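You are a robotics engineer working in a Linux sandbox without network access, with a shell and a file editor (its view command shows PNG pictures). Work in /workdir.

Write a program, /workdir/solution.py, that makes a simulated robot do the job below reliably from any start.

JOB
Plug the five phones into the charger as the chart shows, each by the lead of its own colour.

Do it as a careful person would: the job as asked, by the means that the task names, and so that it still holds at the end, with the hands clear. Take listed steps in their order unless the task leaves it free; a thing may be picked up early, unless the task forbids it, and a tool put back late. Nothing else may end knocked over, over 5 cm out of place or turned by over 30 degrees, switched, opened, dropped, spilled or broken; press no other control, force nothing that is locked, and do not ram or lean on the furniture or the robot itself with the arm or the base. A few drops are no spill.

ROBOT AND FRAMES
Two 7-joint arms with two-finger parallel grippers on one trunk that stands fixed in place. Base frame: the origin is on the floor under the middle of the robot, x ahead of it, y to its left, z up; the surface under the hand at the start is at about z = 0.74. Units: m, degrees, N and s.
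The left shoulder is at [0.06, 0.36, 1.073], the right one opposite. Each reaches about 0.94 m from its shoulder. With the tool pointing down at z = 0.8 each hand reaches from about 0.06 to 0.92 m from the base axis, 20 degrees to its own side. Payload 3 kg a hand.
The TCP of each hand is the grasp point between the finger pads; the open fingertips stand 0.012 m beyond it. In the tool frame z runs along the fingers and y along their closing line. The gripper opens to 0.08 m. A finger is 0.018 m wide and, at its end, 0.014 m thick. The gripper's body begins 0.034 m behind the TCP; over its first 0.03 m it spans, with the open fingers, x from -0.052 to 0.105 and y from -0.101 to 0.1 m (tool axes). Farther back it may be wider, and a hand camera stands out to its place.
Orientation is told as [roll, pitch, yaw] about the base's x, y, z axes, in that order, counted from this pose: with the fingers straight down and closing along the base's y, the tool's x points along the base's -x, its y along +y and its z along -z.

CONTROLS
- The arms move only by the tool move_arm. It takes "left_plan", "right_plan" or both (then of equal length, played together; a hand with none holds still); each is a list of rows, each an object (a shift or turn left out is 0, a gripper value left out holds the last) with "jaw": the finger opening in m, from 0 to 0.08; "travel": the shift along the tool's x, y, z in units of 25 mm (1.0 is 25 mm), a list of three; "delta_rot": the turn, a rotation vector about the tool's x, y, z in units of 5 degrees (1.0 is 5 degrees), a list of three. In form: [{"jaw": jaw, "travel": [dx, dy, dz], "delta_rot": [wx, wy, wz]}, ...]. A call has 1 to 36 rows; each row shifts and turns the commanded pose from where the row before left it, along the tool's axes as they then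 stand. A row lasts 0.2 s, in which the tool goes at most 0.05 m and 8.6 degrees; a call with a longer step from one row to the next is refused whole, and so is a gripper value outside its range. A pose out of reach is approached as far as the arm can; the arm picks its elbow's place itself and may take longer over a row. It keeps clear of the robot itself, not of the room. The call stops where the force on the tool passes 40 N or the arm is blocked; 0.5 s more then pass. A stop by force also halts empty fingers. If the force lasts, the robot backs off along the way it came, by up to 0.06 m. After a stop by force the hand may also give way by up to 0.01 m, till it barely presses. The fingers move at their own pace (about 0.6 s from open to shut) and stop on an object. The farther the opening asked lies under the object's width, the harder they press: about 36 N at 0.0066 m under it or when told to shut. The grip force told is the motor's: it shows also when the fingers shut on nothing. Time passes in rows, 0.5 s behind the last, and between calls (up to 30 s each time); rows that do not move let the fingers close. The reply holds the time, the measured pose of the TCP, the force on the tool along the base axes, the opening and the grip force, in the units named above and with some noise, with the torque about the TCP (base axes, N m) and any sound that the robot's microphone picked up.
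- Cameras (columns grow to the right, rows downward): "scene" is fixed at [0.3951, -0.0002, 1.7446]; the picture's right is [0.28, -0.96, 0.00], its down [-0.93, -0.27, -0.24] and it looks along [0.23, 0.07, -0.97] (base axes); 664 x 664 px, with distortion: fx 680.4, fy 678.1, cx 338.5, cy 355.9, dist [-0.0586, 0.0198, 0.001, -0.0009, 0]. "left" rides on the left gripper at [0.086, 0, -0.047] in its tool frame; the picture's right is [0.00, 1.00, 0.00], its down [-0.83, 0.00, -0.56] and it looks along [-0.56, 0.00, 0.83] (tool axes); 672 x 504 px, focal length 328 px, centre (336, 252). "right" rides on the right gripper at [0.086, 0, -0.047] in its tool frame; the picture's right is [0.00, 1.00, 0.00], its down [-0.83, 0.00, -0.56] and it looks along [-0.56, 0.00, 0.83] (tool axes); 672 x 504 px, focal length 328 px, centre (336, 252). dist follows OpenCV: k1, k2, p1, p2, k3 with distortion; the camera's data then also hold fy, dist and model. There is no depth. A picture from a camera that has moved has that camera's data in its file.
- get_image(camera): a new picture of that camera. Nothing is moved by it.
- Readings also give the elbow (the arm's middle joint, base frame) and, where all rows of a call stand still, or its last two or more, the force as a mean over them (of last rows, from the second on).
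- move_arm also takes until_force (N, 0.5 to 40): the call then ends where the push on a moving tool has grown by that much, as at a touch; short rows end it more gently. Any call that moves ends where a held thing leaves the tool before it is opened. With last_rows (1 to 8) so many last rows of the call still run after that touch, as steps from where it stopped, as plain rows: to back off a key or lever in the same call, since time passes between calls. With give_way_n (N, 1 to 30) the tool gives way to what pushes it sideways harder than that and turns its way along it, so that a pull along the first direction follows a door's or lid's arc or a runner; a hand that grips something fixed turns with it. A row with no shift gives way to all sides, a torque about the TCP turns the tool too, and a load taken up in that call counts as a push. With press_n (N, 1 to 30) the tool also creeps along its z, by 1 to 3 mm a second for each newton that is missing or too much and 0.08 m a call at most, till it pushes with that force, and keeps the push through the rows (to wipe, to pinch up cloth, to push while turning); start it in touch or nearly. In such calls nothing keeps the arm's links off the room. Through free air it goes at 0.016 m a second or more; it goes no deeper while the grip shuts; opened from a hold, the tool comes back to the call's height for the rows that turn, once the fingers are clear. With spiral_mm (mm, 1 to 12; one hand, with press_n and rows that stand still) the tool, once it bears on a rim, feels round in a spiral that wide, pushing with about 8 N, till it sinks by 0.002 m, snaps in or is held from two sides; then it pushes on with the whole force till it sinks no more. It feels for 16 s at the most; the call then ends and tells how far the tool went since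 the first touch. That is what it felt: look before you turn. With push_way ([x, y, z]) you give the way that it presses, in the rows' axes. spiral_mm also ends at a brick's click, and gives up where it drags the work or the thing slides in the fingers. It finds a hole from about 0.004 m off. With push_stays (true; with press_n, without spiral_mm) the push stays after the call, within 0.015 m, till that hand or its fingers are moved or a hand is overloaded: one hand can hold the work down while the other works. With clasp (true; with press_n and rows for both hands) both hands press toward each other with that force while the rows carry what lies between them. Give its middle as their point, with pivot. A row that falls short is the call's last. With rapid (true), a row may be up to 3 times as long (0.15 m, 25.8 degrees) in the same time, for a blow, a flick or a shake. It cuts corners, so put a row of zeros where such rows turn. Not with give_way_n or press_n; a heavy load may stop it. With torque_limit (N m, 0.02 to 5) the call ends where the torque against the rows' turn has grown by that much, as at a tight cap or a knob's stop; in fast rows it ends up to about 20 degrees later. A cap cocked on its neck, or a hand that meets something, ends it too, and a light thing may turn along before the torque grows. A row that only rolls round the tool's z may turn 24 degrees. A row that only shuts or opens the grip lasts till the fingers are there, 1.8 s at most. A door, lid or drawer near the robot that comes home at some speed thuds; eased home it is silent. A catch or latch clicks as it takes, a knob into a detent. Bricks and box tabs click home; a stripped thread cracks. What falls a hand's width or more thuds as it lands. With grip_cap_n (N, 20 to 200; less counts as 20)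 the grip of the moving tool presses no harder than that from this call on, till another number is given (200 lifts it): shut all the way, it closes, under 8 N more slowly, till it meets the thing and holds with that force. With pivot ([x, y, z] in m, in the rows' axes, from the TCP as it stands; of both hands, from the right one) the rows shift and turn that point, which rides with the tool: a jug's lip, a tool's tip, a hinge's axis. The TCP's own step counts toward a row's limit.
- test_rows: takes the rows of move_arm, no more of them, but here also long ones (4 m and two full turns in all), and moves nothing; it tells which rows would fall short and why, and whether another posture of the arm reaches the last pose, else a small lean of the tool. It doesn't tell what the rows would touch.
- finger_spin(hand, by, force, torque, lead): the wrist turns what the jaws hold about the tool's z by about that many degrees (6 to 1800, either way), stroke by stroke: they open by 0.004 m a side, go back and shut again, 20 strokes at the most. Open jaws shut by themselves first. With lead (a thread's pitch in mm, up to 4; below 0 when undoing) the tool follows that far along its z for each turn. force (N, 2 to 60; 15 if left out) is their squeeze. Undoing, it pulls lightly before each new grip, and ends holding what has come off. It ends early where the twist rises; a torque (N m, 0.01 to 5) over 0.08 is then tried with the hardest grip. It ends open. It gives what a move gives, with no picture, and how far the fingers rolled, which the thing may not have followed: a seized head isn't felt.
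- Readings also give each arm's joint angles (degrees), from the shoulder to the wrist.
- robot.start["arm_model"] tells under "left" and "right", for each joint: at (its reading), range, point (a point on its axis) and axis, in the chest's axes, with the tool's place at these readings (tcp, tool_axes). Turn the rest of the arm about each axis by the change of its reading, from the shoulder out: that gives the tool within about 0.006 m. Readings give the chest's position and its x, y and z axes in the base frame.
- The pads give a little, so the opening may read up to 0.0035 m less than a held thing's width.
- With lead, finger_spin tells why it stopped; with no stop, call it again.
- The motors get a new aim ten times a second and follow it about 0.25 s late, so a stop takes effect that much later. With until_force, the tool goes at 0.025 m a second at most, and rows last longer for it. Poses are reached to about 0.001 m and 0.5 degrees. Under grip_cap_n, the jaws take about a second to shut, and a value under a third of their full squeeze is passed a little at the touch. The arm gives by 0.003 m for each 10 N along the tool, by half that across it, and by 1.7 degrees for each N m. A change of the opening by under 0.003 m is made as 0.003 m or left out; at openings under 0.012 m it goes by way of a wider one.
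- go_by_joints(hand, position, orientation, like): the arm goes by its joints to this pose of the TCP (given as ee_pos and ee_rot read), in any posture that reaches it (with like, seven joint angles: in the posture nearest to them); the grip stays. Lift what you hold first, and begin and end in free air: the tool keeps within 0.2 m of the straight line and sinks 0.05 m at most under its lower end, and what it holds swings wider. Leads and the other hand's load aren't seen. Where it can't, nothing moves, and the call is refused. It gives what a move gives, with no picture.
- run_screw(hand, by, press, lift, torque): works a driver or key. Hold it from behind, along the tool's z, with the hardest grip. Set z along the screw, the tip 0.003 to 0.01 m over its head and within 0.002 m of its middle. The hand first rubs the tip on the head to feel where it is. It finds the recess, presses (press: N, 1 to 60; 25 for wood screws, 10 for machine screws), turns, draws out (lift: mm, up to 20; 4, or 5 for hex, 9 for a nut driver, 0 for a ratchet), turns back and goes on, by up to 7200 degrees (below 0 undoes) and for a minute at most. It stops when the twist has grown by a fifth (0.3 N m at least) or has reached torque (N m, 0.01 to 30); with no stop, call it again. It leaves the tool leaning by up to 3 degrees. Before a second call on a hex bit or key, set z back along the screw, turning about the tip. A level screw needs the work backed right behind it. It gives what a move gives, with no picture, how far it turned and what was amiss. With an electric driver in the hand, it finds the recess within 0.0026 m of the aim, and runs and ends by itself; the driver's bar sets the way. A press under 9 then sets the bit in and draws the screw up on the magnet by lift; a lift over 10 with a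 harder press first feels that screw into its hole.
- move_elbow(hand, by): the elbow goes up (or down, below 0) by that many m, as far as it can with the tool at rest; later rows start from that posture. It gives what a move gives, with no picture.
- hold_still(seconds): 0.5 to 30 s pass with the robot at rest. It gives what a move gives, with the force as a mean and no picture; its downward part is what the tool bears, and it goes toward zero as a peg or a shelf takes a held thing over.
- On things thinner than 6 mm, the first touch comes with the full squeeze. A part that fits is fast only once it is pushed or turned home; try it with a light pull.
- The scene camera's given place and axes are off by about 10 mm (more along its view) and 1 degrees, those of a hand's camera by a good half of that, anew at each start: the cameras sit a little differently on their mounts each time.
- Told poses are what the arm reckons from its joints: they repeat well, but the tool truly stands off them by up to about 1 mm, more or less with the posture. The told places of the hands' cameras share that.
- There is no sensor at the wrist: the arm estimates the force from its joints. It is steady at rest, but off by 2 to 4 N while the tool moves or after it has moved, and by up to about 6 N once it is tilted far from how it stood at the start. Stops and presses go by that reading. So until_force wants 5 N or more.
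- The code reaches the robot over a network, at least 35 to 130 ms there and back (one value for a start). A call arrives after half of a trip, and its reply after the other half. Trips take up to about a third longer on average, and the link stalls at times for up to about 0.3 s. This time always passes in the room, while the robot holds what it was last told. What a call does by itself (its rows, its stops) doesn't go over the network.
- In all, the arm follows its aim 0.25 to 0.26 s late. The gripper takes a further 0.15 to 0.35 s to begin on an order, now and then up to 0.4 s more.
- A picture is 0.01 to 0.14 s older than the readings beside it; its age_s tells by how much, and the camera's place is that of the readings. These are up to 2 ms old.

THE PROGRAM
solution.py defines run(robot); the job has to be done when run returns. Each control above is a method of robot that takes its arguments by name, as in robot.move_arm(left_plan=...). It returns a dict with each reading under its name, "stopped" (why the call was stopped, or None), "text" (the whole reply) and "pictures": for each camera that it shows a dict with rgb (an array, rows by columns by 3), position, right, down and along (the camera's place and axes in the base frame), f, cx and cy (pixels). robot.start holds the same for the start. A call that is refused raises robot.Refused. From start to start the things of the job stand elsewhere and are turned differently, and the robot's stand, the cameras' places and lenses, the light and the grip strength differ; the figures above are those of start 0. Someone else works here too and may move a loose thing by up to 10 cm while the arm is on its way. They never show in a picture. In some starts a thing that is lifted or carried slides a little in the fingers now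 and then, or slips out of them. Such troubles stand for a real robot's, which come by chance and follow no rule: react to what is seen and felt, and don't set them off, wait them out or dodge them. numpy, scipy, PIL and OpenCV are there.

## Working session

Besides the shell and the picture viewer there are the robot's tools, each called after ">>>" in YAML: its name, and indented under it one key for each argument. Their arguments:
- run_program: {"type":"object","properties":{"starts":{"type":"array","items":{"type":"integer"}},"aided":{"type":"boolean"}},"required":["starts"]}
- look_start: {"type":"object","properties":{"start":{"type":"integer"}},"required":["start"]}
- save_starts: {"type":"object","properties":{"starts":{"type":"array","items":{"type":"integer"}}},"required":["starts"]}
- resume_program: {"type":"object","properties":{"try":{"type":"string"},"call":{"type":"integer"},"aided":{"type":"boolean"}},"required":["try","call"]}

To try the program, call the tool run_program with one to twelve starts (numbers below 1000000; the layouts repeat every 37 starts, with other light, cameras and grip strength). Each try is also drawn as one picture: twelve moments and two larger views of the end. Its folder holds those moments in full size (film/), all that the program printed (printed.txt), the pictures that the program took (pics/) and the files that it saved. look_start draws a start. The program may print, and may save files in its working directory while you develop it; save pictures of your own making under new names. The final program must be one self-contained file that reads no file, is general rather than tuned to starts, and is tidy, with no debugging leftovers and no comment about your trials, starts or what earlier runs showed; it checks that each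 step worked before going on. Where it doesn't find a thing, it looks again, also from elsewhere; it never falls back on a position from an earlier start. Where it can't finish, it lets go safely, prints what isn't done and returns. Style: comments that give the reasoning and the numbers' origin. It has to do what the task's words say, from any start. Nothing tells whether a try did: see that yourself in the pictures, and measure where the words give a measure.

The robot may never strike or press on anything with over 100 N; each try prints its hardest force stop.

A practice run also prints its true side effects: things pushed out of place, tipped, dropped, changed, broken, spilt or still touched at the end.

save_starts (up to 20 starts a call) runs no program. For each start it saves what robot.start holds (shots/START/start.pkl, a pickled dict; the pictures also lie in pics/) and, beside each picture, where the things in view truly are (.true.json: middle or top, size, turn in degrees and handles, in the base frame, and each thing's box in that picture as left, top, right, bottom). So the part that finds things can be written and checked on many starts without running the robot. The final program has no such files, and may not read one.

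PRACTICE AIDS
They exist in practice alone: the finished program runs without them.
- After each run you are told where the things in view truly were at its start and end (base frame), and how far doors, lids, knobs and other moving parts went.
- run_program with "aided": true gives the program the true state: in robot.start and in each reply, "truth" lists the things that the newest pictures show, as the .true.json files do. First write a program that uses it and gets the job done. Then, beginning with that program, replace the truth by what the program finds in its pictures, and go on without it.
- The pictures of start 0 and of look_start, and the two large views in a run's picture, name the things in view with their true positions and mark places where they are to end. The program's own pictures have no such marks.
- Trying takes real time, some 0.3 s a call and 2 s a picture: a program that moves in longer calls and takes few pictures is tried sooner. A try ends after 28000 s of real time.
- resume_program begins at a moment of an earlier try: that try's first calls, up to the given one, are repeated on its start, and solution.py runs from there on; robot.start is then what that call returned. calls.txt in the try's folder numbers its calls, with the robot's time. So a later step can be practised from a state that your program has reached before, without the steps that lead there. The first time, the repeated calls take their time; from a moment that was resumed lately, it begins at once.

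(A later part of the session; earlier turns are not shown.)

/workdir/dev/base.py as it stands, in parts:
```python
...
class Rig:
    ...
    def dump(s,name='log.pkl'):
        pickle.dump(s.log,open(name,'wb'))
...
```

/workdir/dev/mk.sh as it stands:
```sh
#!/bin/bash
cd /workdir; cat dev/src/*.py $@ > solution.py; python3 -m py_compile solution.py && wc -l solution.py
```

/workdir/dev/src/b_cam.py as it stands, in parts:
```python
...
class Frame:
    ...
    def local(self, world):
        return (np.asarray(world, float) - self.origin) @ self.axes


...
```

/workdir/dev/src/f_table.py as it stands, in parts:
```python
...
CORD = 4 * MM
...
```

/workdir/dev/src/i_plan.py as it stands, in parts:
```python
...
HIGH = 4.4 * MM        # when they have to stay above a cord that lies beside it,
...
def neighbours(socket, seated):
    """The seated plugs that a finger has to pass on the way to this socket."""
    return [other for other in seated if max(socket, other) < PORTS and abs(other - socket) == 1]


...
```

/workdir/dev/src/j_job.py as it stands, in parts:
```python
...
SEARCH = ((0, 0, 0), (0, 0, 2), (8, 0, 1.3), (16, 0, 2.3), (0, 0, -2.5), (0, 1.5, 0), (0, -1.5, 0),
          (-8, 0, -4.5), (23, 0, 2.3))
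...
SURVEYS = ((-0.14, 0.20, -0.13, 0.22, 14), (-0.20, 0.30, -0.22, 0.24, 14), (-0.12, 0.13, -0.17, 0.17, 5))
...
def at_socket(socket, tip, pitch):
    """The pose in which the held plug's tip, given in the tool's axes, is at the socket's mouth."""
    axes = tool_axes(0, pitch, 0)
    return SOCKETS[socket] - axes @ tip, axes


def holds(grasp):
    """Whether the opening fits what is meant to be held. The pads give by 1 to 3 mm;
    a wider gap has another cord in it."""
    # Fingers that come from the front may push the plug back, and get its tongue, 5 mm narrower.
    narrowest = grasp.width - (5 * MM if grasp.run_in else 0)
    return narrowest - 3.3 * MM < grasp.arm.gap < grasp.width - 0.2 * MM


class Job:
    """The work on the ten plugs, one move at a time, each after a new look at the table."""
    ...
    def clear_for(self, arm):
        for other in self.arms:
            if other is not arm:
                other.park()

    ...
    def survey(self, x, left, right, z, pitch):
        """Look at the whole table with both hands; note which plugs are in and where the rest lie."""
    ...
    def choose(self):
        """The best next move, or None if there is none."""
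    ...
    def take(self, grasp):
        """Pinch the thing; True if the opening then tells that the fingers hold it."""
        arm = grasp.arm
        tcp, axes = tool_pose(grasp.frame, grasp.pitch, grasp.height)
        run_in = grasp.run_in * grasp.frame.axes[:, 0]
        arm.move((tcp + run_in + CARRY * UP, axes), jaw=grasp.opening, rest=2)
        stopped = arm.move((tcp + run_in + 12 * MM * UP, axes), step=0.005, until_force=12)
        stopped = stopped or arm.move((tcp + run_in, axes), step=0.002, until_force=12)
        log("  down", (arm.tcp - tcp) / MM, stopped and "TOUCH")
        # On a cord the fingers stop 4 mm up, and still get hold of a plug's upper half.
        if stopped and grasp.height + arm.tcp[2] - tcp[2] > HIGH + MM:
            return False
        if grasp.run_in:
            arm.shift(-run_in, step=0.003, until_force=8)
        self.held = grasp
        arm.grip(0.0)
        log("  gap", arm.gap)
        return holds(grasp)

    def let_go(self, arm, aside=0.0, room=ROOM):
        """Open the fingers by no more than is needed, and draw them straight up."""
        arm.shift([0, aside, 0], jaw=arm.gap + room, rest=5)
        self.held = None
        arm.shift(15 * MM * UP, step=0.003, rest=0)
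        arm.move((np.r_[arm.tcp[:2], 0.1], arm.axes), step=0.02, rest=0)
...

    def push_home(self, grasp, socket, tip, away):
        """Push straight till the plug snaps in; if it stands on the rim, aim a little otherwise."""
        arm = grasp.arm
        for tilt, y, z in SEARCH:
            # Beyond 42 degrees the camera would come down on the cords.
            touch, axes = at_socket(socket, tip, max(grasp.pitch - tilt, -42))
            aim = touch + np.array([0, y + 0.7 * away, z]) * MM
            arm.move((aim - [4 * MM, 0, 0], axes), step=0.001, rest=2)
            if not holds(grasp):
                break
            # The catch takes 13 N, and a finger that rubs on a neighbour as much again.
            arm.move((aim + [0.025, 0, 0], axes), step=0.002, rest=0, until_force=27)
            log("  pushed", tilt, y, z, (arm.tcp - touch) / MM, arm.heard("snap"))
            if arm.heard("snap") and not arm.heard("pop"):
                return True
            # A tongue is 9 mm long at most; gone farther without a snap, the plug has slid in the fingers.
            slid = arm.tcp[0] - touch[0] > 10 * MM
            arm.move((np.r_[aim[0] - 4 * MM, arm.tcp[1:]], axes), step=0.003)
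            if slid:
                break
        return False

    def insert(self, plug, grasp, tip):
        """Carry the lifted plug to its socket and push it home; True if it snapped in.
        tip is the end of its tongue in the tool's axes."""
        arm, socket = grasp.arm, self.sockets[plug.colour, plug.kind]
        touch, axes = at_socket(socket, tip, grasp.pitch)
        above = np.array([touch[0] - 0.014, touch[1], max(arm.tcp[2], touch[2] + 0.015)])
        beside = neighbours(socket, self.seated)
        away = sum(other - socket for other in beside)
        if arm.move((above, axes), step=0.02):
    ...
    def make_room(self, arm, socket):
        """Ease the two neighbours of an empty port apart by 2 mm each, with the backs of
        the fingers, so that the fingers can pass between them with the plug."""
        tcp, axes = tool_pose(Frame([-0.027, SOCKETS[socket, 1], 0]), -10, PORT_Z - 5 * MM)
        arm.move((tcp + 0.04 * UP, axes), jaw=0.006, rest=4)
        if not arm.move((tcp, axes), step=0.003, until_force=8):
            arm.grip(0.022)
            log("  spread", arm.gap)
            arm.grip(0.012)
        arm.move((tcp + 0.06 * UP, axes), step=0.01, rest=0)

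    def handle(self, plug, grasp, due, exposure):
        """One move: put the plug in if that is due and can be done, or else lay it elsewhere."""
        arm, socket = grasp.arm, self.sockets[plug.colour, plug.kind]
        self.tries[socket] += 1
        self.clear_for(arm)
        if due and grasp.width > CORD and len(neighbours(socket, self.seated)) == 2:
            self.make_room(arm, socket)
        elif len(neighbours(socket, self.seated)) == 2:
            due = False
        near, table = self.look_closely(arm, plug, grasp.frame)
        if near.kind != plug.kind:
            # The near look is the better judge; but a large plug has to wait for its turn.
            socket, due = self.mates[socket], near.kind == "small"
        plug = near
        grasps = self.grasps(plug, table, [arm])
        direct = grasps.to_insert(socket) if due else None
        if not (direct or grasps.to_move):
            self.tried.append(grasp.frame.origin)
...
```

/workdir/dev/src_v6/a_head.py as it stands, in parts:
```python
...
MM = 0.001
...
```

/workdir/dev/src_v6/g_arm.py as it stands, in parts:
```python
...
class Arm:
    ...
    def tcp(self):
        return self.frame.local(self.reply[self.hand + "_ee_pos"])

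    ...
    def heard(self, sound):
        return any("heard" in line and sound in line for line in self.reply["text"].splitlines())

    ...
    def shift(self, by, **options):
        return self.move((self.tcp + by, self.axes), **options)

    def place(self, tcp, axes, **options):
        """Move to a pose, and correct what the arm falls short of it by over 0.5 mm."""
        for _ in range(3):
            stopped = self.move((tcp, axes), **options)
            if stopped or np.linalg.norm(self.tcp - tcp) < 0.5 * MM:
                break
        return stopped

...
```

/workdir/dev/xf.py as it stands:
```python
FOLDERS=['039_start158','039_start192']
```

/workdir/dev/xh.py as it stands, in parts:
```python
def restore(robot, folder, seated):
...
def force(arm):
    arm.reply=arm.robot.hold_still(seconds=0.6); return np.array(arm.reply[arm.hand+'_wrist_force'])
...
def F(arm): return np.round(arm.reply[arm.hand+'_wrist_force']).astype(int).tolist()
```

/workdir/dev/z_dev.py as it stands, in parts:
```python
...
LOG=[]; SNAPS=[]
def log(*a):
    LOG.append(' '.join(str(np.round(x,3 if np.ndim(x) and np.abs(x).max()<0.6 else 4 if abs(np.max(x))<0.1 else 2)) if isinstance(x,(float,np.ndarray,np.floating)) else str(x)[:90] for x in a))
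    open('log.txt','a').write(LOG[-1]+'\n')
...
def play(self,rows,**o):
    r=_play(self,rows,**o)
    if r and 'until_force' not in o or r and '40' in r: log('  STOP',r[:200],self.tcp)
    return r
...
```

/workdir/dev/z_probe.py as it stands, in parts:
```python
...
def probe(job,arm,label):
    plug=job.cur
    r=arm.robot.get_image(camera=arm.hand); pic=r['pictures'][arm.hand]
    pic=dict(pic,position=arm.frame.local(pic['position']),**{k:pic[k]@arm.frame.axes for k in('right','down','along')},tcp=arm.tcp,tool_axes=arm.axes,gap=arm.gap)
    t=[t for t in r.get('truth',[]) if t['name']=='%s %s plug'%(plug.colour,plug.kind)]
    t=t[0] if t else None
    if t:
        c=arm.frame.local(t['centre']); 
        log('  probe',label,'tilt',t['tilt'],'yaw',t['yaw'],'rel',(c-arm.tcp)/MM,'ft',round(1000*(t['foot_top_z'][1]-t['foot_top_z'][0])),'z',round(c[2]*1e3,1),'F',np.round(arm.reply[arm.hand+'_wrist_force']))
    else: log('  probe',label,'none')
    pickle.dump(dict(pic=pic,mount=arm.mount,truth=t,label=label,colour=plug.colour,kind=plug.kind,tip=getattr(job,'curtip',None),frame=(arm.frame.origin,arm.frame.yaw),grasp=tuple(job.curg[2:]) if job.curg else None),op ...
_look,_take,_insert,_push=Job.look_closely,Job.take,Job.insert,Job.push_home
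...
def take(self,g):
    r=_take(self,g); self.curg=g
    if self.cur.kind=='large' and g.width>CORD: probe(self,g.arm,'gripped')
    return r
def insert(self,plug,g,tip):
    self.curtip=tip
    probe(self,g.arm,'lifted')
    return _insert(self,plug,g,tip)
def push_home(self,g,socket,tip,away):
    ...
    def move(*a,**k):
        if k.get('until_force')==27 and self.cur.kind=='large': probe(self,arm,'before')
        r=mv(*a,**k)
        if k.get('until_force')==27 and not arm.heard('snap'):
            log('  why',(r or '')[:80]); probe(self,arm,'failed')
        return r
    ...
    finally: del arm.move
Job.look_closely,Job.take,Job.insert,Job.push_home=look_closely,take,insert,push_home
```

View /workdir/v/a.png

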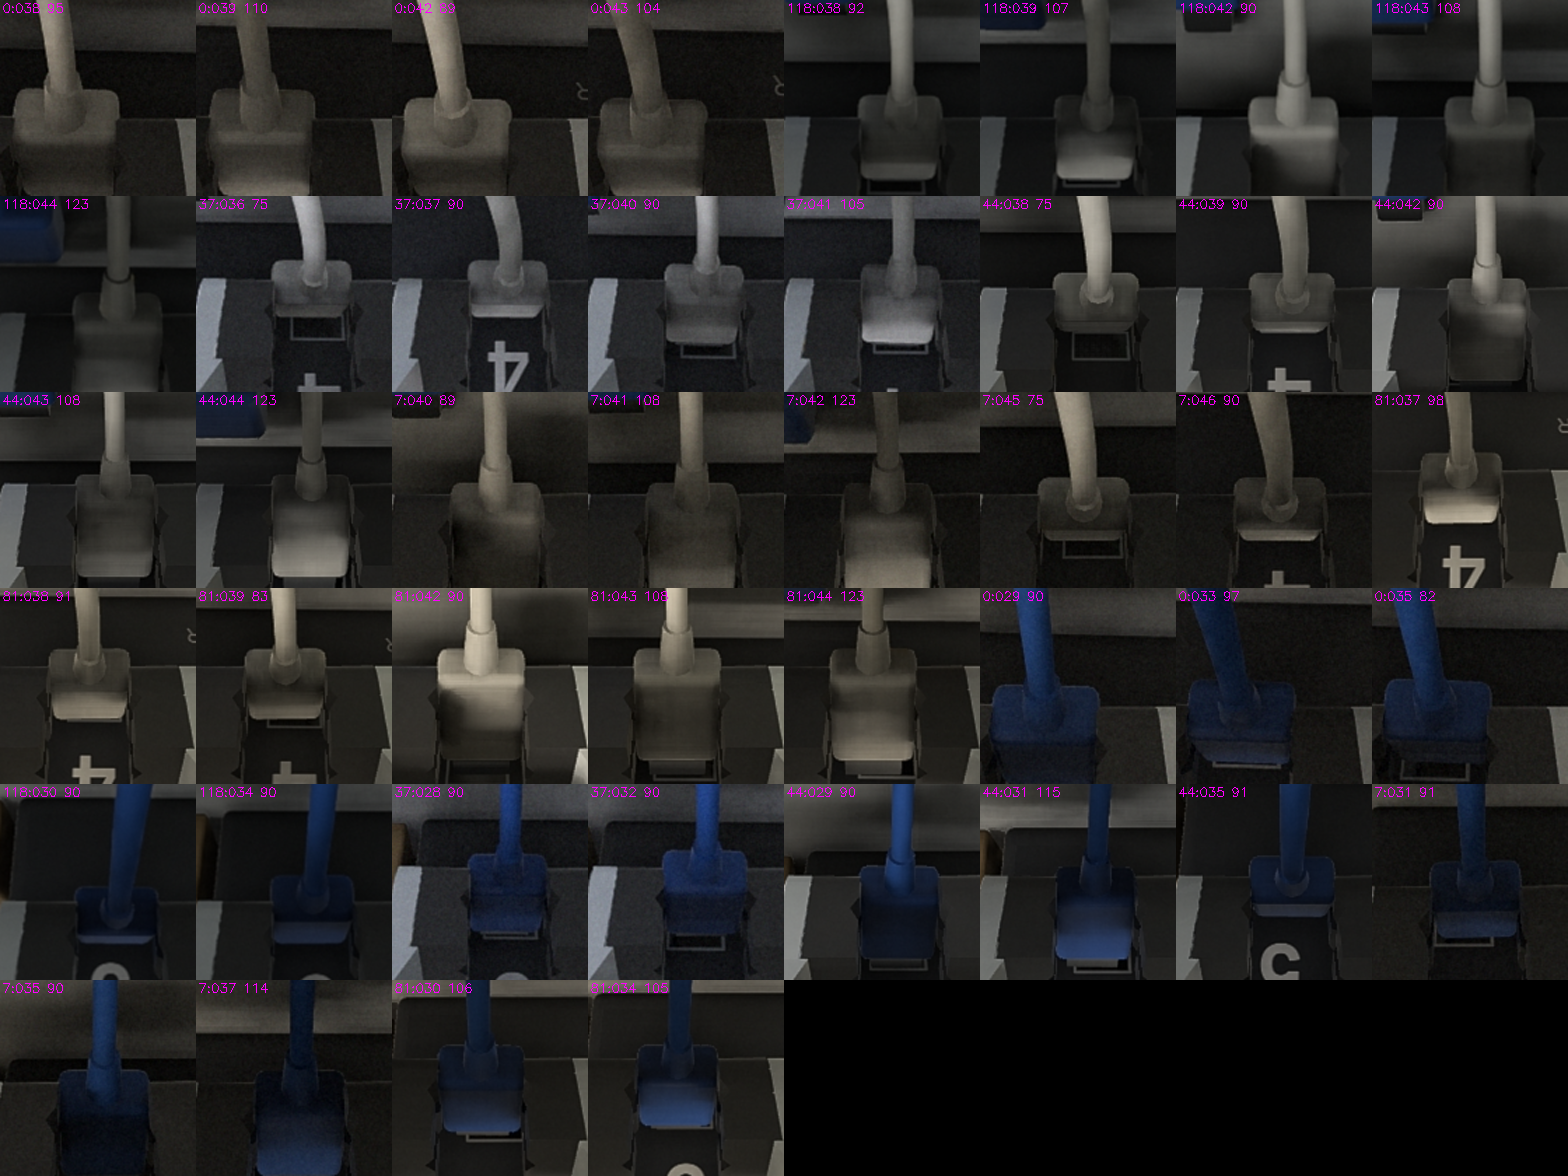

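```bash
cd /workdir; cat > dev/x25.py <<'E'
import glob
def setup(robot):
    t=robot.start['clock']
    d=[d for d in sorted(glob.glob('/workdir/runs/*')) if d.split('/')[-1] in FOLDERS and any(abs(float(l.split()[1])-t)<0.15 for l in open(d+'/calls.txt'))][0]; print(d,t)
    L=[l for l in open(d+'/log.txt') if l.startswith('== survey') and int(l.split()[-1])<t+8]
    return restore(robot,d.split('/')[-1],eval(''.join(L[-1].split()[3:-2])))
def tilt_now(job,arm):
    t=[t for t in arm.robot.get_image(camera=arm.hand).get('truth',[]) if t['name']=='%s %s plug'%(job.cur.colour,job.cur.kind)]
    return t and (t[0]['tilt'],((arm.frame.local(t[0]['centre'])-arm.tcp)/MM).round().tolist())
E
cat > dev/x26.py <<'E'
def push_home(self,g,socket,tip,away):
    arm=g.arm
    for tilt,y,z in ((0,0,-3),(0,0,3),(0,3,0),(10,0,0),(16,0,0),(-8,0,0),(7,0,0),(0,0,-1.8),(0,0,0)):
        touch,axes=at_socket(socket,tip,g.pitch-tilt); aim=touch+np.array([0,y,z])*MM
        arm.place(aim-[4*MM,0,0],axes,step=0.001,rest=2); out=[]; f0=force(arm)
        for i in range(16):
            arm.shift([0.001,0,0],rest=2); f=np.array(arm.reply[arm.hand+'_wrist_force'])-f0
            out.append('%.1f:%d'%((arm.tcp-touch)[0]/MM,-f[0])+('S' if arm.heard('snap') else ''))
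            if f[0]<(-11 if (tilt,y,z)!=(0,0,0) else -25) or arm.heard('snap') or ((tilt,y,z)!=(0,0,0) and arm.tcp[0]-touch[0]>0.0045): break
        print((tilt,y,z),' '.join(out),tilt_now(self,arm))
        if arm.heard('snap'): return True
        arm.move((np.r_[aim[0]-4*MM,arm.tcp[1:]],axes),step=0.003)
Job.push_home=push_home
def run(robot):
    job=setup(robot); job.survey(*SURVEYS[0]); m=job.choose(); s=job.sockets[m.plug.colour,m.plug.kind]
    if len(neighbours(s,job.seated))==1: job.clear_for(m.grasp.arm); job.make_room(m.grasp.arm,s)
    job.handle(*m); job.survey(*SURVEYS[0]); print('\n'.join(LOG))
E
dev/mk.sh dev/z_dev.py dev/z_probe.py dev/xh.py dev/x25.py dev/x26.py dev/xf.py
```

```text
1707 solution.py
```

>>> resume_program:
  try: "039_start192"
  call: 293
  aided: true

```text
start 192: the program ran to its end; ended at 754 s after 169 calls; force stops 0; side effects: none; picture: runs/045_start192/film.png
truly, at the start (base frame, m): red charging lead middle [0.549, 0.193, 0.742]; red small plug middle [0.683, 0.174, 0.744], turned -112.0 degrees; red large plug middle [0.66, 0.115, 0.744], turned -112.0 degrees; yellow charging lead middle [0.484, 0.044, 0.742]; yellow small plug middle [0.62, 0.041, 0.744], turned -105.0 degrees; yellow large plug middle [0.604, -0.021, 0.744], turned -105.0 degrees; green charging lead middle [0.533, -0.203, 0.743]; green small plug middle [0.63, -0.102, 0.744], turned -58.0 degrees; green large plug middle [0.656, -0.159, 0.744], turned -58.0 degrees; blue charging lead middle [0.545, -0.28, 0.743]; blue small plug middle [0.678, -0.27, 0.744], turned -77.0 degrees; blue large plug middle [0.662, -0.208, 0.744], turned -70.0 degrees; white charging lead middle [0.542, -0.409, 0.742]; white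 small plug middle [0.673, -0.373, 0.744], turned -61.0 degrees; white large plug middle [0.642, -0.317, 0.744], turned -61.0 degrees; boxed battery middle [0.649, 0.36, 0.748], turned -90.0 degrees
truly, at the end (base frame, m): red charging lead middle [0.61, 0.032, 0.757]; red small plug middle [0.726, 0.157, 0.774], turned -90.0 degrees; red large plug middle [0.726, -0.095, 0.774], turned -92.0 degrees; yellow charging lead middle [0.607, -0.04, 0.756]; yellow small plug middle [0.726, 0.073, 0.774], turned -90.0 degrees; yellow large plug middle [0.726, -0.156, 0.774], turned -90.0 degrees; green charging lead middle [0.614, -0.118, 0.756]; green small plug middle [0.726, -0.011, 0.774], turned -90.0 degrees; green large plug middle [0.725, -0.127, 0.774], turned -84.0 degrees; blue charging lead middle [0.598, -0.246, 0.754]; blue small plug middle [0.726, -0.301, 0.774], turned -90.0 degrees; blue large plug middle [0.726, -0.216, 0.774], turned -91.0 degrees; white charging lead middle [0.602, -0.29, 0.756]; white small plug middle [0.726, -0.385, 0.774], turned -90.0 degrees; white large plug middle [0.725, -0.188, 0.774], turned -81.0 degrees; boxed battery middle [0.649, 0.36, 0.748], turned -90.0 degrees
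truly, parts that move: brown box right front ear turns from 90 (shut) to 0 (open) degrees: -0 at the start, -0 to -0 on the way, -0 at the end; brown box right side turns from 90 (shut) to 0 (open) degrees: 0 at the start, 0 to 0 on the way, 0 at the end
/workdir/runs/039_start192 539.1
(0, 0, -3) -2.8:0 -2.8:0 -1.2:2 0.0:0 0.4:1 0.5:6 0.5:10 0.5:10 0.6:17 (90, [16.0, -0.0, -11.0])
(0, 0, 3) -3.3:0 -2.1:0 -1.1:0 0.0:-1 0.5:0 0.5:5 0.5:5 0.6:9 0.6:12 (90, [16.0, -0.0, -11.0])
(0, 3, 0) -2.6:1 -1.7:2 -0.5:2 0.4:2 0.8:6 0.8:8 0.8:13 (90, [16.0, 0.0, -11.0])
(10, 0, 0) -3.2:0 -2.3:0 -1.4:1 -0.4:1 0.5:1 1.2:3 1.6:4 2.5:6 2.5:6 2.8:7 2.9:11 (100, [18.0, -0.0, -9.0])
(16, 0, 0) -3.1:0 -2.0:0 -2.0:0 -0.4:0 0.7:0 1.3:1 1.6:3 2.6:4 2.8:7 2.8:10 2.9:10 2.9:13 (106, [18.0, 0.0, -7.0])
(-8, 0, 0) -3.4:0 -2.1:1 -1.2:0 0.0:1 0.9:1 1.4:2 2.0:3 2.8:6 2.9:8 3.1:11 (81, [14.0, -0.0, -14.0])
(7, 0, 0) -3.1:0 -2.1:0 -1.1:0 -0.2:0 0.9:0 1.4:1 2.1:3 2.9:5 3.0:8 3.2:11 4.1:12 (96, [17.0, -1.0, -10.0])
(0, 0, -1.8) -2.8:-1 -2.0:0 -0.9:0 0.5:1 0.9:3 1.1:4 1.1:8 1.2:13 (89, [16.0, -1.0, -13.0])
(0, 0, 0) -3.3:0 -1.8:1 -0.9:1 -0.1:1 0.6:2 1.4:4 2.2:6 2.8:8 2.9:11 4.2:12 4.6:14 4.7:15 5.3:16 8.2:12 8.9:11S (91, [16.0, -0.0, -11.0])
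== survey 0 [1, 2, 3, 4, 5, 6, 7, 8, 9] t 543
  spread 0.0217
  near large [-0.076  0.27 ] -13.75 0.97 pitch 5
  probe table tilt 90 yaw -103.0 rel [ -14.29    3.44 -110.9 ] ft 9 z 4.8 F [-1.  0.  1.]
  grasp True [-0.085  0.273] 0.0 -10 4.4 0.017 0.1
  down [-0.205  0.581 -0.547] None
  gap 0.016
  probe gripped tilt 90 yaw -102.0 rel [ 15.19  -3.25 -11.7 ] ft 9 z 5.8 F [-1.  0.  2.]
  probe lifted tilt 90 yaw -102.0 rel [ 15.79  -3.55 -11.6 ] ft 9 z 53.8 F [-0. -0.  1.]
== survey 1 [0, 1, 2, 3, 4, 5, 6, 7, 8, 9] t 753
```

```bash
cd /workdir; cat > dev/x26.py <<'E'
def push_home(self,g,socket,tip,away):
    arm=g.arm
    for tilt,y,z in ((0,0,-3),(0,0,3),(0,2.5,0),(8,0,3),(16,0,3.5),(-8,0,-4.5),(23,0,3.5),(16,0,0),(0,0,0)):
        touch,axes=at_socket(socket,tip,g.pitch-tilt); aim=touch+np.array([0,y,z])*MM
        arm.place(aim-[4*MM,0,0],axes,step=0.001,rest=2); t0=arm.reply['clock']
        st=arm.move((aim+[0.020,0,0],axes),step=0.0007,rest=0,until_force=21)
        print((tilt,y,z),((arm.tcp-touch)/MM).round(1),arm.heard('snap'),F(arm),round(arm.reply['clock']-t0,1),tilt_now(self,arm),(st or '')[:16])
        if arm.heard('snap'): print(arm.reply['text'][:900]); return True
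        arm.move((np.r_[aim[0]-4*MM,arm.tcp[1:]],axes),step=0.003)
Job.push_home=push_home
def run(robot):
    job=setup(robot); job.survey(*SURVEYS[0]); m=job.choose(); s=job.sockets[m.plug.colour,m.plug.kind]
    if len(neighbours(s,job.seated))==1: job.clear_for(m.grasp.arm); job.make_room(m.grasp.arm,s)
    job.handle(*m); job.survey(*SURVEYS[0]); print('\n'.join(l for l in LOG if 'probe' in l or 'STOP' in l))
E
dev/mk.sh dev/z_dev.py dev/z_probe.py dev/xh.py dev/x25.py dev/x26.py dev/xf.py
```

```text
1704 solution.py
```

>>> resume_program:
  try: "039_start192"
  call: 293
  aided: true

```text
start 192: the program ran to its end; ended at 704 s after 84 calls; force stops 0; side effects: none; picture: runs/046_start192/film.png
truly, at the start (base frame, m): red charging lead middle [0.549, 0.193, 0.742]; red small plug middle [0.683, 0.174, 0.744], turned -112.0 degrees; red large plug middle [0.66, 0.115, 0.744], turned -112.0 degrees; yellow charging lead middle [0.484, 0.044, 0.742]; yellow small plug middle [0.62, 0.041, 0.744], turned -105.0 degrees; yellow large plug middle [0.604, -0.021, 0.744], turned -105.0 degrees; green charging lead middle [0.533, -0.203, 0.743]; green small plug middle [0.63, -0.102, 0.744], turned -58.0 degrees; green large plug middle [0.656, -0.159, 0.744], turned -58.0 degrees; blue charging lead middle [0.545, -0.28, 0.743]; blue small plug middle [0.678, -0.27, 0.744], turned -77.0 degrees; blue large plug middle [0.662, -0.208, 0.744], turned -70.0 degrees; white charging lead middle [0.542, -0.409, 0.742]; white small plug middle [0.673, -0.373, 0.744], turned -61.0 degrees; white large plug middle [0.642, -0.317, 0.744], turned -61.0 degrees; boxed battery middle [0.649, 0.36, 0.748], turned -90.0 degrees
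truly, at the end (base frame, m): red charging lead middle [0.572, 0.203, 0.751]; red small plug middle [0.726, 0.157, 0.774], turned -90.0 degrees; red large plug middle [0.603, 0.099, 0.747], turned -116.0 degrees; yellow charging lead middle [0.607, -0.041, 0.756]; yellow small plug middle [0.726, 0.073, 0.774], turned -90.0 degrees; yellow large plug middle [0.726, -0.156, 0.774], turned -90.0 degrees; green charging lead middle [0.614, -0.116, 0.756]; green small plug middle [0.726, -0.011, 0.774], turned -90.0 degrees; green large plug middle [0.725, -0.126, 0.774], turned -87.0 degrees; blue charging lead middle [0.598, -0.245, 0.754]; blue small plug middle [0.726, -0.301, 0.774], turned -90.0 degrees; blue large plug middle [0.726, -0.216, 0.774], turned -91.0 degrees; white charging lead middle [0.602, -0.29, 0.756]; white small plug middle [0.726, -0.385, 0.774], turned -90.0 degrees; white large plug middle [0.725, -0.187, 0.774], turned -82.0 degrees; boxed battery middle [0.649, 0.36, 0.748], turned -90.0 degrees
truly, parts that move: brown box right front ear turns from 90 (shut) to 0 (open) degrees: -0 at the start, -0 to -0 on the way, -0 at the end; brown box right side turns from 90 (shut) to 0 (open) degrees: 0 at the start, 0 to 0 on the way, 0 at the end
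/workdir/runs/039_start192 539.1
(0, 0, -3) [ 1.  -0.3 -2.6] False [-1, -1, 2] 3.8 (92, [15.0, -0.0, -13.0]) stopped in row 1
(0, 0, 3) [0.8 0.9 3.1] False [-2, -1, 1] 4.2 (94, [16.0, 0.0, -12.0]) stopped in row 1
(0, 2.5, 0) [ 0.9  3.2 -0.2] False [-2, -1, 3] 4.4 (94, [16.0, 0.0, -12.0]) stopped in row 1
(8, 0, 3) [ 4.4  0.2 -2.2] False [-1, 1, 2] 6.5 (115, [14.0, 0.0, -7.0]) stopped in row 3
(16, 0, 3.5) [7.1 0.4 2.2] False [-2, -1, 1] 6.2 (128, [14.0, -0.0, -4.0]) stopped in row 2
(-8, 0, -4.5) [ 2.5  0.3 -4.5] False [-2, 0, 1] 4.4 (104, [12.0, -0.0, -10.0]) stopped in row 1
(23, 0, 3.5) [9.  0.7 2.4] False [-2, 0, 1] 6.7 (139, [15.0, -0.0, -2.0]) stopped in row 3
(16, 0, 0) [ 7.9  0.1 -0.6] False [-3, -1, 2] 6.3 (132, [14.0, 0.0, -4.0]) stopped in row 2
(0, 0, 0) [ 4.5  0.6 -0.3] False [-2, 0, 0] 5.3 (116, [13.0, -0.0, -8.0]) stopped in row 2
The large red plug did not go in, and has to be taken anew.
  probe table tilt 90 yaw -103.0 rel [ -13.19    3.44 -110.3 ] ft 9 z 4.8 F [-1.  1.  2.]
  probe gripped tilt 90 yaw -103.0 rel [ 14.79  -3.54 -11.8 ] ft 9 z 5.8 F [ 0. -1.  2.]
  probe lifted tilt 90 yaw -103.0 rel [ 14.59  -3.74 -12.4 ] ft 9 z 52.8 F [-0. -1.  2.]
```

>>> resume_program:
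  try: "039_start158"
  call: 341
  aided: true

```text
start 158: the program ran to its end; ended at 819 s after 83 calls; force stops 0; side effects: none; picture: runs/047_start158/film.png
truly, at the start (base frame, m): red charging lead middle [0.526, 0.146, 0.742]; red small plug middle [0.649, 0.204, 0.744], turned -78.0 degrees; red large plug middle [0.662, 0.141, 0.744], turned -78.0 degrees; yellow charging lead middle [0.446, -0.046, 0.742]; yellow small plug middle [0.581, -0.037, 0.744], turned -100.0 degrees; yellow large plug middle [0.57, -0.101, 0.744], turned -100.0 degrees; green charging lead middle [0.491, -0.146, 0.742]; green small plug middle [0.628, -0.107, 0.744], turned -83.0 degrees; green large plug middle [0.617, -0.167, 0.744], turned -88.0 degrees; blue charging lead middle [0.558, -0.194, 0.745]; blue small plug middle [0.626, -0.089, 0.75], turned -26.0 degrees; blue large plug middle [0.693, -0.186, 0.744], turned -88.0 degrees; white charging lead middle [0.585, -0.292, 0.743]; white small plug middle [0.678, -0.391, 0.744], turned -123.0 degrees; white large plug middle [0.713, -0.337, 0.744], turned -121.0 degrees; boxed battery middle [0.649, 0.36, 0.748], turned -90.0 degrees
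truly, at the end (base frame, m): red charging lead middle [0.61, 0.032, 0.758]; red small plug middle [0.726, 0.157, 0.774], turned -90.0 degrees; red large plug middle [0.726, -0.096, 0.774], turned -90.0 degrees; yellow charging lead middle [0.558, 0.003, 0.749]; yellow small plug middle [0.726, 0.073, 0.774], turned -87.0 degrees; yellow large plug middle [0.596, -0.162, 0.744], turned -134.0 degrees; green charging lead middle [0.597, -0.062, 0.754]; green small plug middle [0.726, -0.011, 0.774], turned -90.0 degrees; green large plug middle [0.726, -0.125, 0.774], turned -95.0 degrees; blue charging lead middle [0.597, -0.271, 0.755]; blue small plug middle [0.726, -0.301, 0.774], turned -90.0 degrees; blue large plug middle [0.726, -0.216, 0.774], turned -88.0 degrees; white charging lead middle [0.602, -0.286, 0.758]; white small plug middle [0.726, -0.385, 0.774], turned -90.0 degrees; white large plug middle [0.726, -0.187, 0.774], turned -85.0 degrees; boxed battery middle [0.649, 0.36, 0.748], turned -90.0 degrees
truly, parts that move: brown box right front ear turns from 90 (shut) to 0 (open) degrees: -0 at the start, -0 to -0 on the way, -0 at the end
/workdir/runs/039_start158 661.9
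(0, 0, -3) [ 0.2  0.3 -4. ] False [1, 2, -1] 4.1 (89, [15.0, -1.0, -12.0]) stopped in row 1
(0, 0, 3) [0.2 0.7 3.1] False [-1, 2, 0] 3.9 (89, [15.0, 0.0, -12.0]) stopped in row 1
(0, 2.5, 0) [ 0.4  2.2 -0.4] False [-1, 0, 1] 3.9 (89, [16.0, -0.0, -12.0]) stopped in row 1
(8, 0, 3) [2.  0.2 2. ] False [-1, 1, -3] 4.7 (102, [16.0, -0.0, -9.0]) stopped in row 2
(16, 0, 3.5) [ 5.  -0.4 -1.1] False [-1, 1, 1] 5.9 (120, [15.0, 0.0, -5.0]) stopped in row 2
(-8, 0, -4.5) [ 1.7  0.4 -4.5] False [0, 1, -1] 4.3 (97, [11.0, -1.0, -10.0]) stopped in row 1
(23, 0, 3.5) [ 7.7 -0.2  1.7] False [2, 3, 0] 6.3 (133, [14.0, -0.0, -2.0]) stopped in row 2
(16, 0, 0) [ 6.7  0.3 -0. ] False [-2, 2, -1] 6.0 (127, [14.0, -1.0, -5.0]) stopped in row 2
(0, 0, 0) [ 3.7  0.2 -0.4] False [-2, 3, -1] 4.7 (110, [12.0, -0.0, -8.0]) stopped in row 2
The large yellow plug did not go in, and has to be taken anew.
  probe table tilt 87 yaw -144.0 rel [ -22.81   20.29 -110.  ] ft 11 z 5.7 F [ 0.  3. -1.]
  probe gripped tilt 87 yaw -144.0 rel [  9.51 -13.6  -12.9 ] ft 10 z 5.7 F [-0.  2.  0.]
  probe lifted tilt 87 yaw -144.0 rel [  9.91 -14.   -13.2 ] ft 11 z 52.7 F [ 2.  3. -1.]
```

```bash
cd /workdir; cp -r dev/src dev/src_v7; python3 - <<'E'
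p='dev/src/j_job.py'; s=open(p).read()
a=s.index("    def push_home(self"); b=s.index("    def insert(self")
s=s[:a]+'''    def push_home(self, grasp, socket, tip, away):
        """Feel for the socket's mouth, and once the tongue is in it, push till the plug snaps in."""
        arm, misses = grasp.arm, []
        for tilt, y, z in SEARCH:
            # Beyond 42 degrees the camera would come down on the cords.
            touch, axes = at_socket(socket, tip, max(grasp.pitch - tilt, -42))
            aim = touch + np.array([0, y + 0.7 * away, z]) * MM
            arm.move((aim - [4 * MM, 0, 0], axes), step=0.001, rest=2)
            if not holds(grasp):
                break
            # On the rim, over 15 N would turn the plug in the fingers. The arm stops late and
            # gives 1 mm for 4.5 N, so even at this pace it adds 5 N to the limit.
            arm.move((aim + [0.012, 0, 0], axes), step=0.0007, rest=0, until_force=9)
            depth = arm.tcp[0] - touch[0]
            log("  felt", tilt, y, z, (arm.tcp - touch) / MM, arm.heard("snap"))
            # That force takes a tongue 2.3 mm into the mouth; the catch behind it takes 16 N.
            if not arm.heard("snap") and depth > min(misses, default=0.0) + 1.2 * MM:
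                arm.shift([0.016, 0, 0], step=0.001, rest=0, until_force=25)
                log("  pushed", tilt, y, z, (arm.tcp - touch) / MM, arm.heard("snap"))
            if arm.heard("snap") and not arm.heard("pop"):
                return True
            misses.append(depth)
            # A tongue is 9 mm long at most; gone farther without a snap, the plug has slid in the fingers.
            slid = arm.tcp[0] - touch[0] > 10 * MM
            arm.move((np.r_[aim[0] - 4 * MM, arm.tcp[1:]], axes), step=0.003)
            if slid:
                break
        return False

'''+s[b:]
s=s.replace('''        log("  gap", arm.gap)
        return holds(grasp)
''','''        log("  gap", arm.gap)
        if grasp.height == HIGH:
            # A bent cord may hold a plug nose down or on edge. Pressed on the table, the plug
            # turns level in the fingers.
            arm.play([{}] * 10, press_n=12)
            log("  levelled", (arm.tcp - tcp) / MM, arm.gap)
        return holds(grasp)
''')
s=s.replace('''        if due and grasp.width > CORD and len(neighbours(socket, self.seated)) == 2:
            self.make_room(arm, socket)
        elif len(neighbours(socket, self.seated)) == 2:
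            due = False
''','''        if neighbours(socket, self.seated):
            due = due and grasp.width > CORD
            if due:
                self.make_room(arm, socket)
''')
s=s.replace('''        """Ease the two neighbours of an empty port apart by 2 mm each, with the backs of
        the fingers, so that the fingers can pass between them with the plug."""''','''        """Ease the neighbours of an empty port aside by 2 mm, with the backs of the
        fingers, so that the fingers can pass them with the plug."""''')
open(p,'w').write(s)
p='dev/z_probe.py'; s=open(p).read()
a=s.index("def push_home"); b=s.index("Job.look_closely,Job.take,Job.insert,Job.push_home=")
s=s[:a]+'''def push_home(self,g,socket,tip,away):
    r=_push(self,g,socket,tip,away)
    if not r: probe(self,g.arm,'failed')
    return r
'''+s[b:]
s=s.replace("    probe(self,g.arm,'lifted')\n","    if g.height==HIGH: probe(self,g.arm,'lifted')\n").replace("    if self.cur.kind=='large' and g.width>CORD: probe(self,g.arm,'gripped')\n","")
s=s.replace("    pickle.dump(dict(pic","    if 0: pickle.dump(dict(pic")
open(p,'w').write(s)
p='dev/z_dev.py'; s=open(p).read()
s=s.replace("    return r\nArm.play","    if self.heard('pop'): log('  POP')\n    return r\nArm.play")
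open(p,'w').write(s)
E
cat > dev/x26.py <<'E'
def run(robot):
    job=setup(robot)
    for _ in range(NMOVES):
        job.survey(*SURVEYS[0]); m=job.choose() if len(job.seated)<10 else None
        if not m: break
        job.handle(*m)
    print('\n'.join(LOG))
NMOVES=3
E
dev/mk.sh dev/z_dev.py dev/z_probe.py dev/xh.py dev/x25.py dev/x26.py dev/xf.py; for s in 192 158; do grep "== survey" runs/039_start$s/log.txt | sed -n '14,19p' | awk '{printf "%s:%s ",$3,$NF}'; echo; grep get_image runs/039_start$s/calls.txt | awk '$2>640 && $2<960 {printf "%s:%s ",$1,$2}'; echo; done
```

```text
1703 solution.py
13:653 14:732 15:761 16:787 17:808 18:835 
343:649.9 345:653.2 348:660.1 377:729.6 379:732.9 382:740.6 391:757.2 393:761.2 396:768.2 405:784.8 407:788.0 410:792.5 419:808.2 421:810.5 424:815.4 436:835.5 438:837.8 441:844.5 450:861.1 452:864.3 455:871.0 464:887.6 466:890.9 469:895.8 478:911.5 480:913.8 483:918.9 495:939.4 497:941.7 500:948.6 
13:584 14:624 15:665 16:745 17:861 18:946 
342:662.0 344:665.3 352:683.5 379:741.9 381:745.2 389:762.8 432:858.7 434:862.1 442:880.0 472:943.2 474:946.7 
```

>>> resume_program:
  try: "039_start192"
  call: 376
  aided: true

```text
start 192: the program crashed; ended at 729 s after 0 calls; force stops 0; side effects: none; picture: runs/048_start192/film.png
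truly, at the start (base frame, m): red charging lead middle [0.549, 0.193, 0.742]; red small plug middle [0.683, 0.174, 0.744], turned -112.0 degrees; red large plug middle [0.66, 0.115, 0.744], turned -112.0 degrees; yellow charging lead middle [0.484, 0.044, 0.742]; yellow small plug middle [0.62, 0.041, 0.744], turned -105.0 degrees; yellow large plug middle [0.604, -0.021, 0.744], turned -105.0 degrees; green charging lead middle [0.533, -0.203, 0.743]; green small plug middle [0.63, -0.102, 0.744], turned -58.0 degrees; green large plug middle [0.656, -0.159, 0.744], turned -58.0 degrees; blue charging lead middle [0.545, -0.28, 0.743]; blue small plug middle [0.678, -0.27, 0.744], turned -77.0 degrees; blue large plug middle [0.662, -0.208, 0.744], turned -70.0 degrees; white charging lead middle [0.542, -0.409, 0.742]; white small plug middle [0.673, -0.373, 0.744], turned -61.0 degrees; white large plug middle [0.642, -0.317, 0.744], turned -61.0 degrees; boxed battery middle [0.649, 0.36, 0.748], turned -90.0 degrees
truly, at the end (base frame, m): red charging lead middle [0.586, 0.179, 0.749]; red small plug middle [0.726, 0.157, 0.774], turned -90.0 degrees; red large plug middle [0.651, 0.098, 0.755], turned -104.0 degrees; yellow charging lead middle [0.607, -0.041, 0.756]; yellow small plug middle [0.726, 0.073, 0.774], turned -90.0 degrees; yellow large plug middle [0.726, -0.156, 0.774], turned -90.0 degrees; green charging lead middle [0.615, -0.118, 0.756]; green small plug middle [0.726, -0.011, 0.774], turned -90.0 degrees; green large plug middle [0.725, -0.126, 0.773], turned -90.0 degrees; blue charging lead middle [0.598, -0.247, 0.754]; blue small plug middle [0.726, -0.301, 0.774], turned -90.0 degrees; blue large plug middle [0.726, -0.216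, 0.774], turned -91.0 degrees; white charging lead middle [0.602, -0.291, 0.756]; white small plug middle [0.726, -0.385, 0.774], turned -90.0 degrees; white large plug middle [0.725, -0.188, 0.774], turned -81.0 degrees; brown box right front ear middle [0.513, 0.482, 0.741], turned to -0.0 degrees (shut 90.0, open 0.0)
truly, parts that move: brown box right front ear turns from 90 (shut) to 0 (open) degrees: -0 at the start, -0 to -0 on the way, -0 at the end
Traceback (most recent call last):
  File "solution.py", line 1696, in run
    job=setup(robot)
  File "solution.py", line 1689, in setup
    d=[d for d in sorted(glob.glob('/workdir/runs/*')) if d.split('/')[-1] in FOLDERS and any(abs(float(l.split()[1])-t)<0.15 for l in open(d+'/calls.txt'))][0]; print(d,t)
      ~~~~~~~~~~~~~~~~~~~~~~~~~~~~~~~~~~~~~~~~~~~~~~~~~~~~~~~~~~~~~~~~~~~~~~~~~~~~~~~~~~~~~~~~~~~~~~~~~~~~~~~~~~~~~~~~~~~~~~~~~~~~~~~~~~~~~~~~~~~~~~~~~~~~~~~^^^
IndexError: list index out of range
```

>>> resume_program:
  try: "039_start158"
  call: 378
  aided: true

```text
start 158: the program crashed; ended at 742 s after 0 calls; force stops 0; side effects: none; picture: runs/049_start158/film.png
truly, at the start (base frame, m): red charging lead middle [0.526, 0.146, 0.742]; red small plug middle [0.649, 0.204, 0.744], turned -78.0 degrees; red large plug middle [0.662, 0.141, 0.744], turned -78.0 degrees; yellow charging lead middle [0.446, -0.046, 0.742]; yellow small plug middle [0.581, -0.037, 0.744], turned -100.0 degrees; yellow large plug middle [0.57, -0.101, 0.744], turned -100.0 degrees; green charging lead middle [0.491, -0.146, 0.742]; green small plug middle [0.628, -0.107, 0.744], turned -83.0 degrees; green large plug middle [0.617, -0.167, 0.744], turned -88.0 degrees; blue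 charging lead middle [0.558, -0.194, 0.745]; blue small plug middle [0.626, -0.089, 0.75], turned -26.0 degrees; blue large plug middle [0.693, -0.186, 0.744], turned -88.0 degrees; white charging lead middle [0.585, -0.292, 0.743]; white small plug middle [0.678, -0.391, 0.744], turned -123.0 degrees; white large plug middle [0.713, -0.337, 0.744], turned -121.0 degrees; boxed battery middle [0.649, 0.36, 0.748], turned -90.0 degrees
truly, at the end (base frame, m): red charging lead middle [0.61, 0.032, 0.758]; red small plug middle [0.726, 0.157, 0.774], turned -90.0 degrees; red large plug middle [0.726, -0.096, 0.774], turned -90.0 degrees; yellow charging lead middle [0.553, 0.0, 0.748]; yellow small plug middle [0.726, 0.073, 0.774], turned -88.0 degrees; yellow large plug middle [0.591, -0.158, 0.744], turned -125.0 degrees; green charging lead middle [0.597, -0.062, 0.755]; green small plug middle [0.726, -0.011, 0.774], turned -90.0 degrees; green large plug middle [0.726, -0.125, 0.774], turned -95.0 degrees; blue charging lead middle [0.597, -0.271, 0.755]; blue small plug middle [0.726, -0.301, 0.774], turned -90.0 degrees; blue large plug middle [0.726, -0.216, 0.774], turned -88.0 degrees; white charging lead middle [0.602, -0.286, 0.758]; white small plug middle [0.726, -0.385, 0.774], turned -90.0 degrees; white large plug middle [0.726, -0.187, 0.774], turned -85.0 degrees; brown box right front ear middle [0.513, 0.482, 0.741], turned to -0.0 degrees (shut 90.0, open 0.0)
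truly, parts that move: brown box right front ear turns from 90 (shut) to 0 (open) degrees: -0 at the start, -0 to -0 on the way, -0 at the end
Traceback (most recent call last):
  File "solution.py", line 1696, in run
    job=setup(robot)
  File "solution.py", line 1689, in setup
    d=[d for d in sorted(glob.glob('/workdir/runs/*')) if d.split('/')[-1] in FOLDERS and any(abs(float(l.split()[1])-t)<0.15 for l in open(d+'/calls.txt'))][0]; print(d,t)
      ~~~~~~~~~~~~~~~~~~~~~~~~~~~~~~~~~~~~~~~~~~~~~~~~~~~~~~~~~~~~~~~~~~~~~~~~~~~~~~~~~~~~~~~~~~~~~~~~~~~~~~~~~~~~~~~~~~~~~~~~~~~~~~~~~~~~~~~~~~~~~~~~~~~~~~~^^^
IndexError: list index out of range
```

```bash
cd /workdir; python3 - <<'E'
p='dev/x25.py'; s=open(p).read()
a=s.index("    d=[d for"); b=s.index("    L=[l for")
s=s[:a]+"    d='/workdir/runs/'+min(FOLDERS,key=lambda f:min(abs(t-x) for x in FOLDERS[f])); print(d,t)\n"+s[b:]
open(p,'w').write(s)
E
echo "FOLDERS={'039_start192':[539,649,729],'039_start158':[662,742,858,943]}" > dev/xf.py; dev/mk.sh dev/z_dev.py dev/z_probe.py dev/xh.py dev/x25.py dev/x26.py dev/xf.py
```

```text
1703 solution.py
```

>>> resume_program:
  try: "039_start192"
  call: 376
  aided: true

```text
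start 192: the program ran to its end; ended at 846 s after 65 calls; force stops 0; side effects: none; picture: runs/050_start192/film.png
truly, at the start (base frame, m): red charging lead middle [0.549, 0.193, 0.742]; red small plug middle [0.683, 0.174, 0.744], turned -112.0 degrees; red large plug middle [0.66, 0.115, 0.744], turned -112.0 degrees; yellow charging lead middle [0.484, 0.044, 0.742]; yellow small plug middle [0.62, 0.041, 0.744], turned -105.0 degrees; yellow large plug middle [0.604, -0.021, 0.744], turned -105.0 degrees; green charging lead middle [0.533, -0.203, 0.743]; green small plug middle [0.63, -0.102, 0.744], turned -58.0 degrees; green large plug middle [0.656, -0.159, 0.744], turned -58.0 degrees; blue charging lead middle [0.545, -0.28, 0.743]; blue small plug middle [0.678, -0.27, 0.744], turned -77.0 degrees; blue large plug middle [0.662, -0.208, 0.744], turned -70.0 degrees; white charging lead middle [0.542, -0.409, 0.742]; white small plug middle [0.673, -0.373, 0.744], turned -61.0 degrees; white large plug middle [0.642, -0.317, 0.744], turned -61.0 degrees; boxed battery middle [0.649, 0.36, 0.748], turned -90.0 degrees
truly, at the end (base frame, m): red charging lead middle [0.586, 0.18, 0.75]; red small plug middle [0.726, 0.157, 0.774], turned -90.0 degrees; red large plug middle [0.651, 0.098, 0.755], turned -109.0 degrees; yellow charging lead middle [0.607, -0.041, 0.756]; yellow small plug middle [0.726, 0.073, 0.774], turned -90.0 degrees; yellow large plug middle [0.726, -0.156, 0.774], turned -90.0 degrees; green charging lead middle [0.614, -0.119, 0.756]; green small plug middle [0.726, -0.011, 0.774], turned -90.0 degrees; green large plug middle [0.725, -0.127, 0.773], turned -84.0 degrees; blue charging lead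 middle [0.598, -0.247, 0.754]; blue small plug middle [0.726, -0.301, 0.774], turned -90.0 degrees; blue large plug middle [0.726, -0.216, 0.774], turned -91.0 degrees; white charging lead middle [0.602, -0.291, 0.756]; white small plug middle [0.726, -0.385, 0.774], turned -90.0 degrees; white large plug middle [0.725, -0.188, 0.774], turned -81.0 degrees; boxed battery middle [0.649, 0.36, 0.748], turned -90.0 degrees
truly, parts that move: brown box right front ear turns from 90 (shut) to 0 (open) degrees: -0 at the start, -0 to -0 on the way, -0 at the end; brown box right side turns from 90 (shut) to 0 (open) degrees: 0 at the start, 0 to 0 on the way, 0 at the end
/workdir/runs/039_start192 728.8
The fingers did not get hold of the large red plug.
The fingers did not get hold of the large red plug.
The fingers did not get hold of the large red plug.
== survey 0 [1, 2, 3, 4, 5, 6, 7, 8, 9] t 733
  spread 0.0217
  near large [-0.083  0.255] 36.5 0.64 pitch 5
  probe table tilt 113 yaw -104.0 rel [-17.33  -8.55 -98.6 ] ft 30 z 15.8 F [-1. -0.  1.]
  grasp True [-0.09   0.249] 0.0 -10 4.4 0.017 0.1
  down [0.414 0.268 0.553] None
  gap 0.0084
  levelled [ 2.12  1.06 -0.55] 0.0084
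== survey 1 [1, 2, 3, 4, 5, 6, 7, 8, 9] t 774
  spread 0.022
  near large [-0.08   0.253] 29.7 0.61 pitch 5
  probe table tilt 113 yaw -106.0 rel [ -15.13  -10.85 -100.1 ] ft 30 z 15.8 F [-0.  0.  2.]
  grasp True [-0.088  0.248] 0.0 -10 4.4 0.017 1.1
  down [-0.023  0.348  0.253] None
  gap 0.0084
  levelled [ 1.68  1.14 -0.65] 0.0084
== survey 2 [1, 2, 3, 4, 5, 6, 7, 8, 9] t 814
  spread 0.0217
  near large [-0.086  0.252] 32.5 0.58 pitch 15
  near large [-0.082  0.254] 32.75 0.62 pitch 5
  probe table tilt 113 yaw -109.0 rel [  -1.61   -2.7  -124.9 ] ft 30 z 15.7 F [-2.  0. -2.]
  grasp False [-0.078  0.256] 0.0 -10 1.2 0.017 0.2
  down [-0.449  0.187 -0.224] None
  gap 0.0084
```

>>> resume_program:
  try: "039_start158"
  call: 378
  aided: true

```text
start 158: the program ran to its end; ended at 805 s after 36 calls; force stops 0; side effects: none; picture: runs/051_start158/film.png
truly, at the start (base frame, m): red charging lead middle [0.526, 0.146, 0.742]; red small plug middle [0.649, 0.204, 0.744], turned -78.0 degrees; red large plug middle [0.662, 0.141, 0.744], turned -78.0 degrees; yellow charging lead middle [0.446, -0.046, 0.742]; yellow small plug middle [0.581, -0.037, 0.744], turned -100.0 degrees; yellow large plug middle [0.57, -0.101, 0.744], turned -100.0 degrees; green charging lead middle [0.491, -0.146, 0.742]; green small plug middle [0.628, -0.107, 0.744], turned -83.0 degrees; green large plug middle [0.617, -0.167, 0.744], turned -88.0 degrees; blue charging lead middle [0.558, -0.194, 0.745]; blue small plug middle [0.626, -0.089, 0.75], turned -26.0 degrees; blue large plug middle [0.693, -0.186, 0.744], turned -88.0 degrees; white charging lead middle [0.585, -0.292, 0.743]; white small plug middle [0.678, -0.391, 0.744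], turned -123.0 degrees; white large plug middle [0.713, -0.337, 0.744], turned -121.0 degrees; boxed battery middle [0.649, 0.36, 0.748], turned -90.0 degrees
truly, at the end (base frame, m): red charging lead middle [0.61, 0.03, 0.756]; red small plug middle [0.726, 0.157, 0.774], turned -89.0 degrees; red large plug middle [0.726, -0.096, 0.774], turned -90.0 degrees; yellow charging lead middle [0.606, -0.039, 0.757]; yellow small plug middle [0.726, 0.073, 0.774], turned -88.0 degrees; yellow large plug middle [0.726, -0.156, 0.774], turned -90.0 degrees; green charging lead middle [0.597, -0.063, 0.755]; green small plug middle [0.726, -0.011, 0.774], turned -90.0 degrees; green large plug middle [0.726, -0.125, 0.775], turned -95.0 degrees; blue charging lead middle [0.597, -0.271, 0.756]; blue small plug middle [0.726, -0.301, 0.774], turned -90.0 degrees; blue large plug middle [0.726, -0.216, 0.774], turned -88.0 degrees; white charging lead middle [0.602, -0.286, 0.759]; white small plug middle [0.726, -0.385, 0.774], turned -90.0 degrees; white large plug middle [0.726, -0.187, 0.775], turned -86.0 degrees; boxed battery middle [0.649, 0.36, 0.748], turned -90.0 degrees
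truly, parts that move: brown box right front ear turns from 90 (shut) to 0 (open) degrees: -0 at the start, -0 to -0 on the way, -0 at the end
/workdir/runs/039_start158 741.5
== survey 0 [0, 1, 3, 4, 5, 6, 7, 8, 9] t 745
  spread 0.0207
  near large [-0.146  0.001] -34.75 0.96 pitch 15
  probe table tilt 90 yaw -125.0 rel [ -25.51   17.79 -110.4 ] ft 9 z 4.7 F [ 2.  2. -1.]
  grasp True [-0.154  0.006] 0.0 -10 4.4 0.017 0.1
  down [ 0.114 -0.218  0.075] None
  gap 0.016
  levelled [ 0.61 -0.12 -0.32] 0.016
  probe lifted tilt 90 yaw -125.0 rel [ 12.5   -8.79 -13.  ] ft 10 z 48.7 F [ 1.  4. -2.]
  felt 0 0 0 [ 1.51 -0.02  0.49] False
  pushed 0 0 0 [10.51  0.09 -1.31] True
== survey 1 [0, 1, 2, 3, 4, 5, 6, 7, 8, 9] t 804
```

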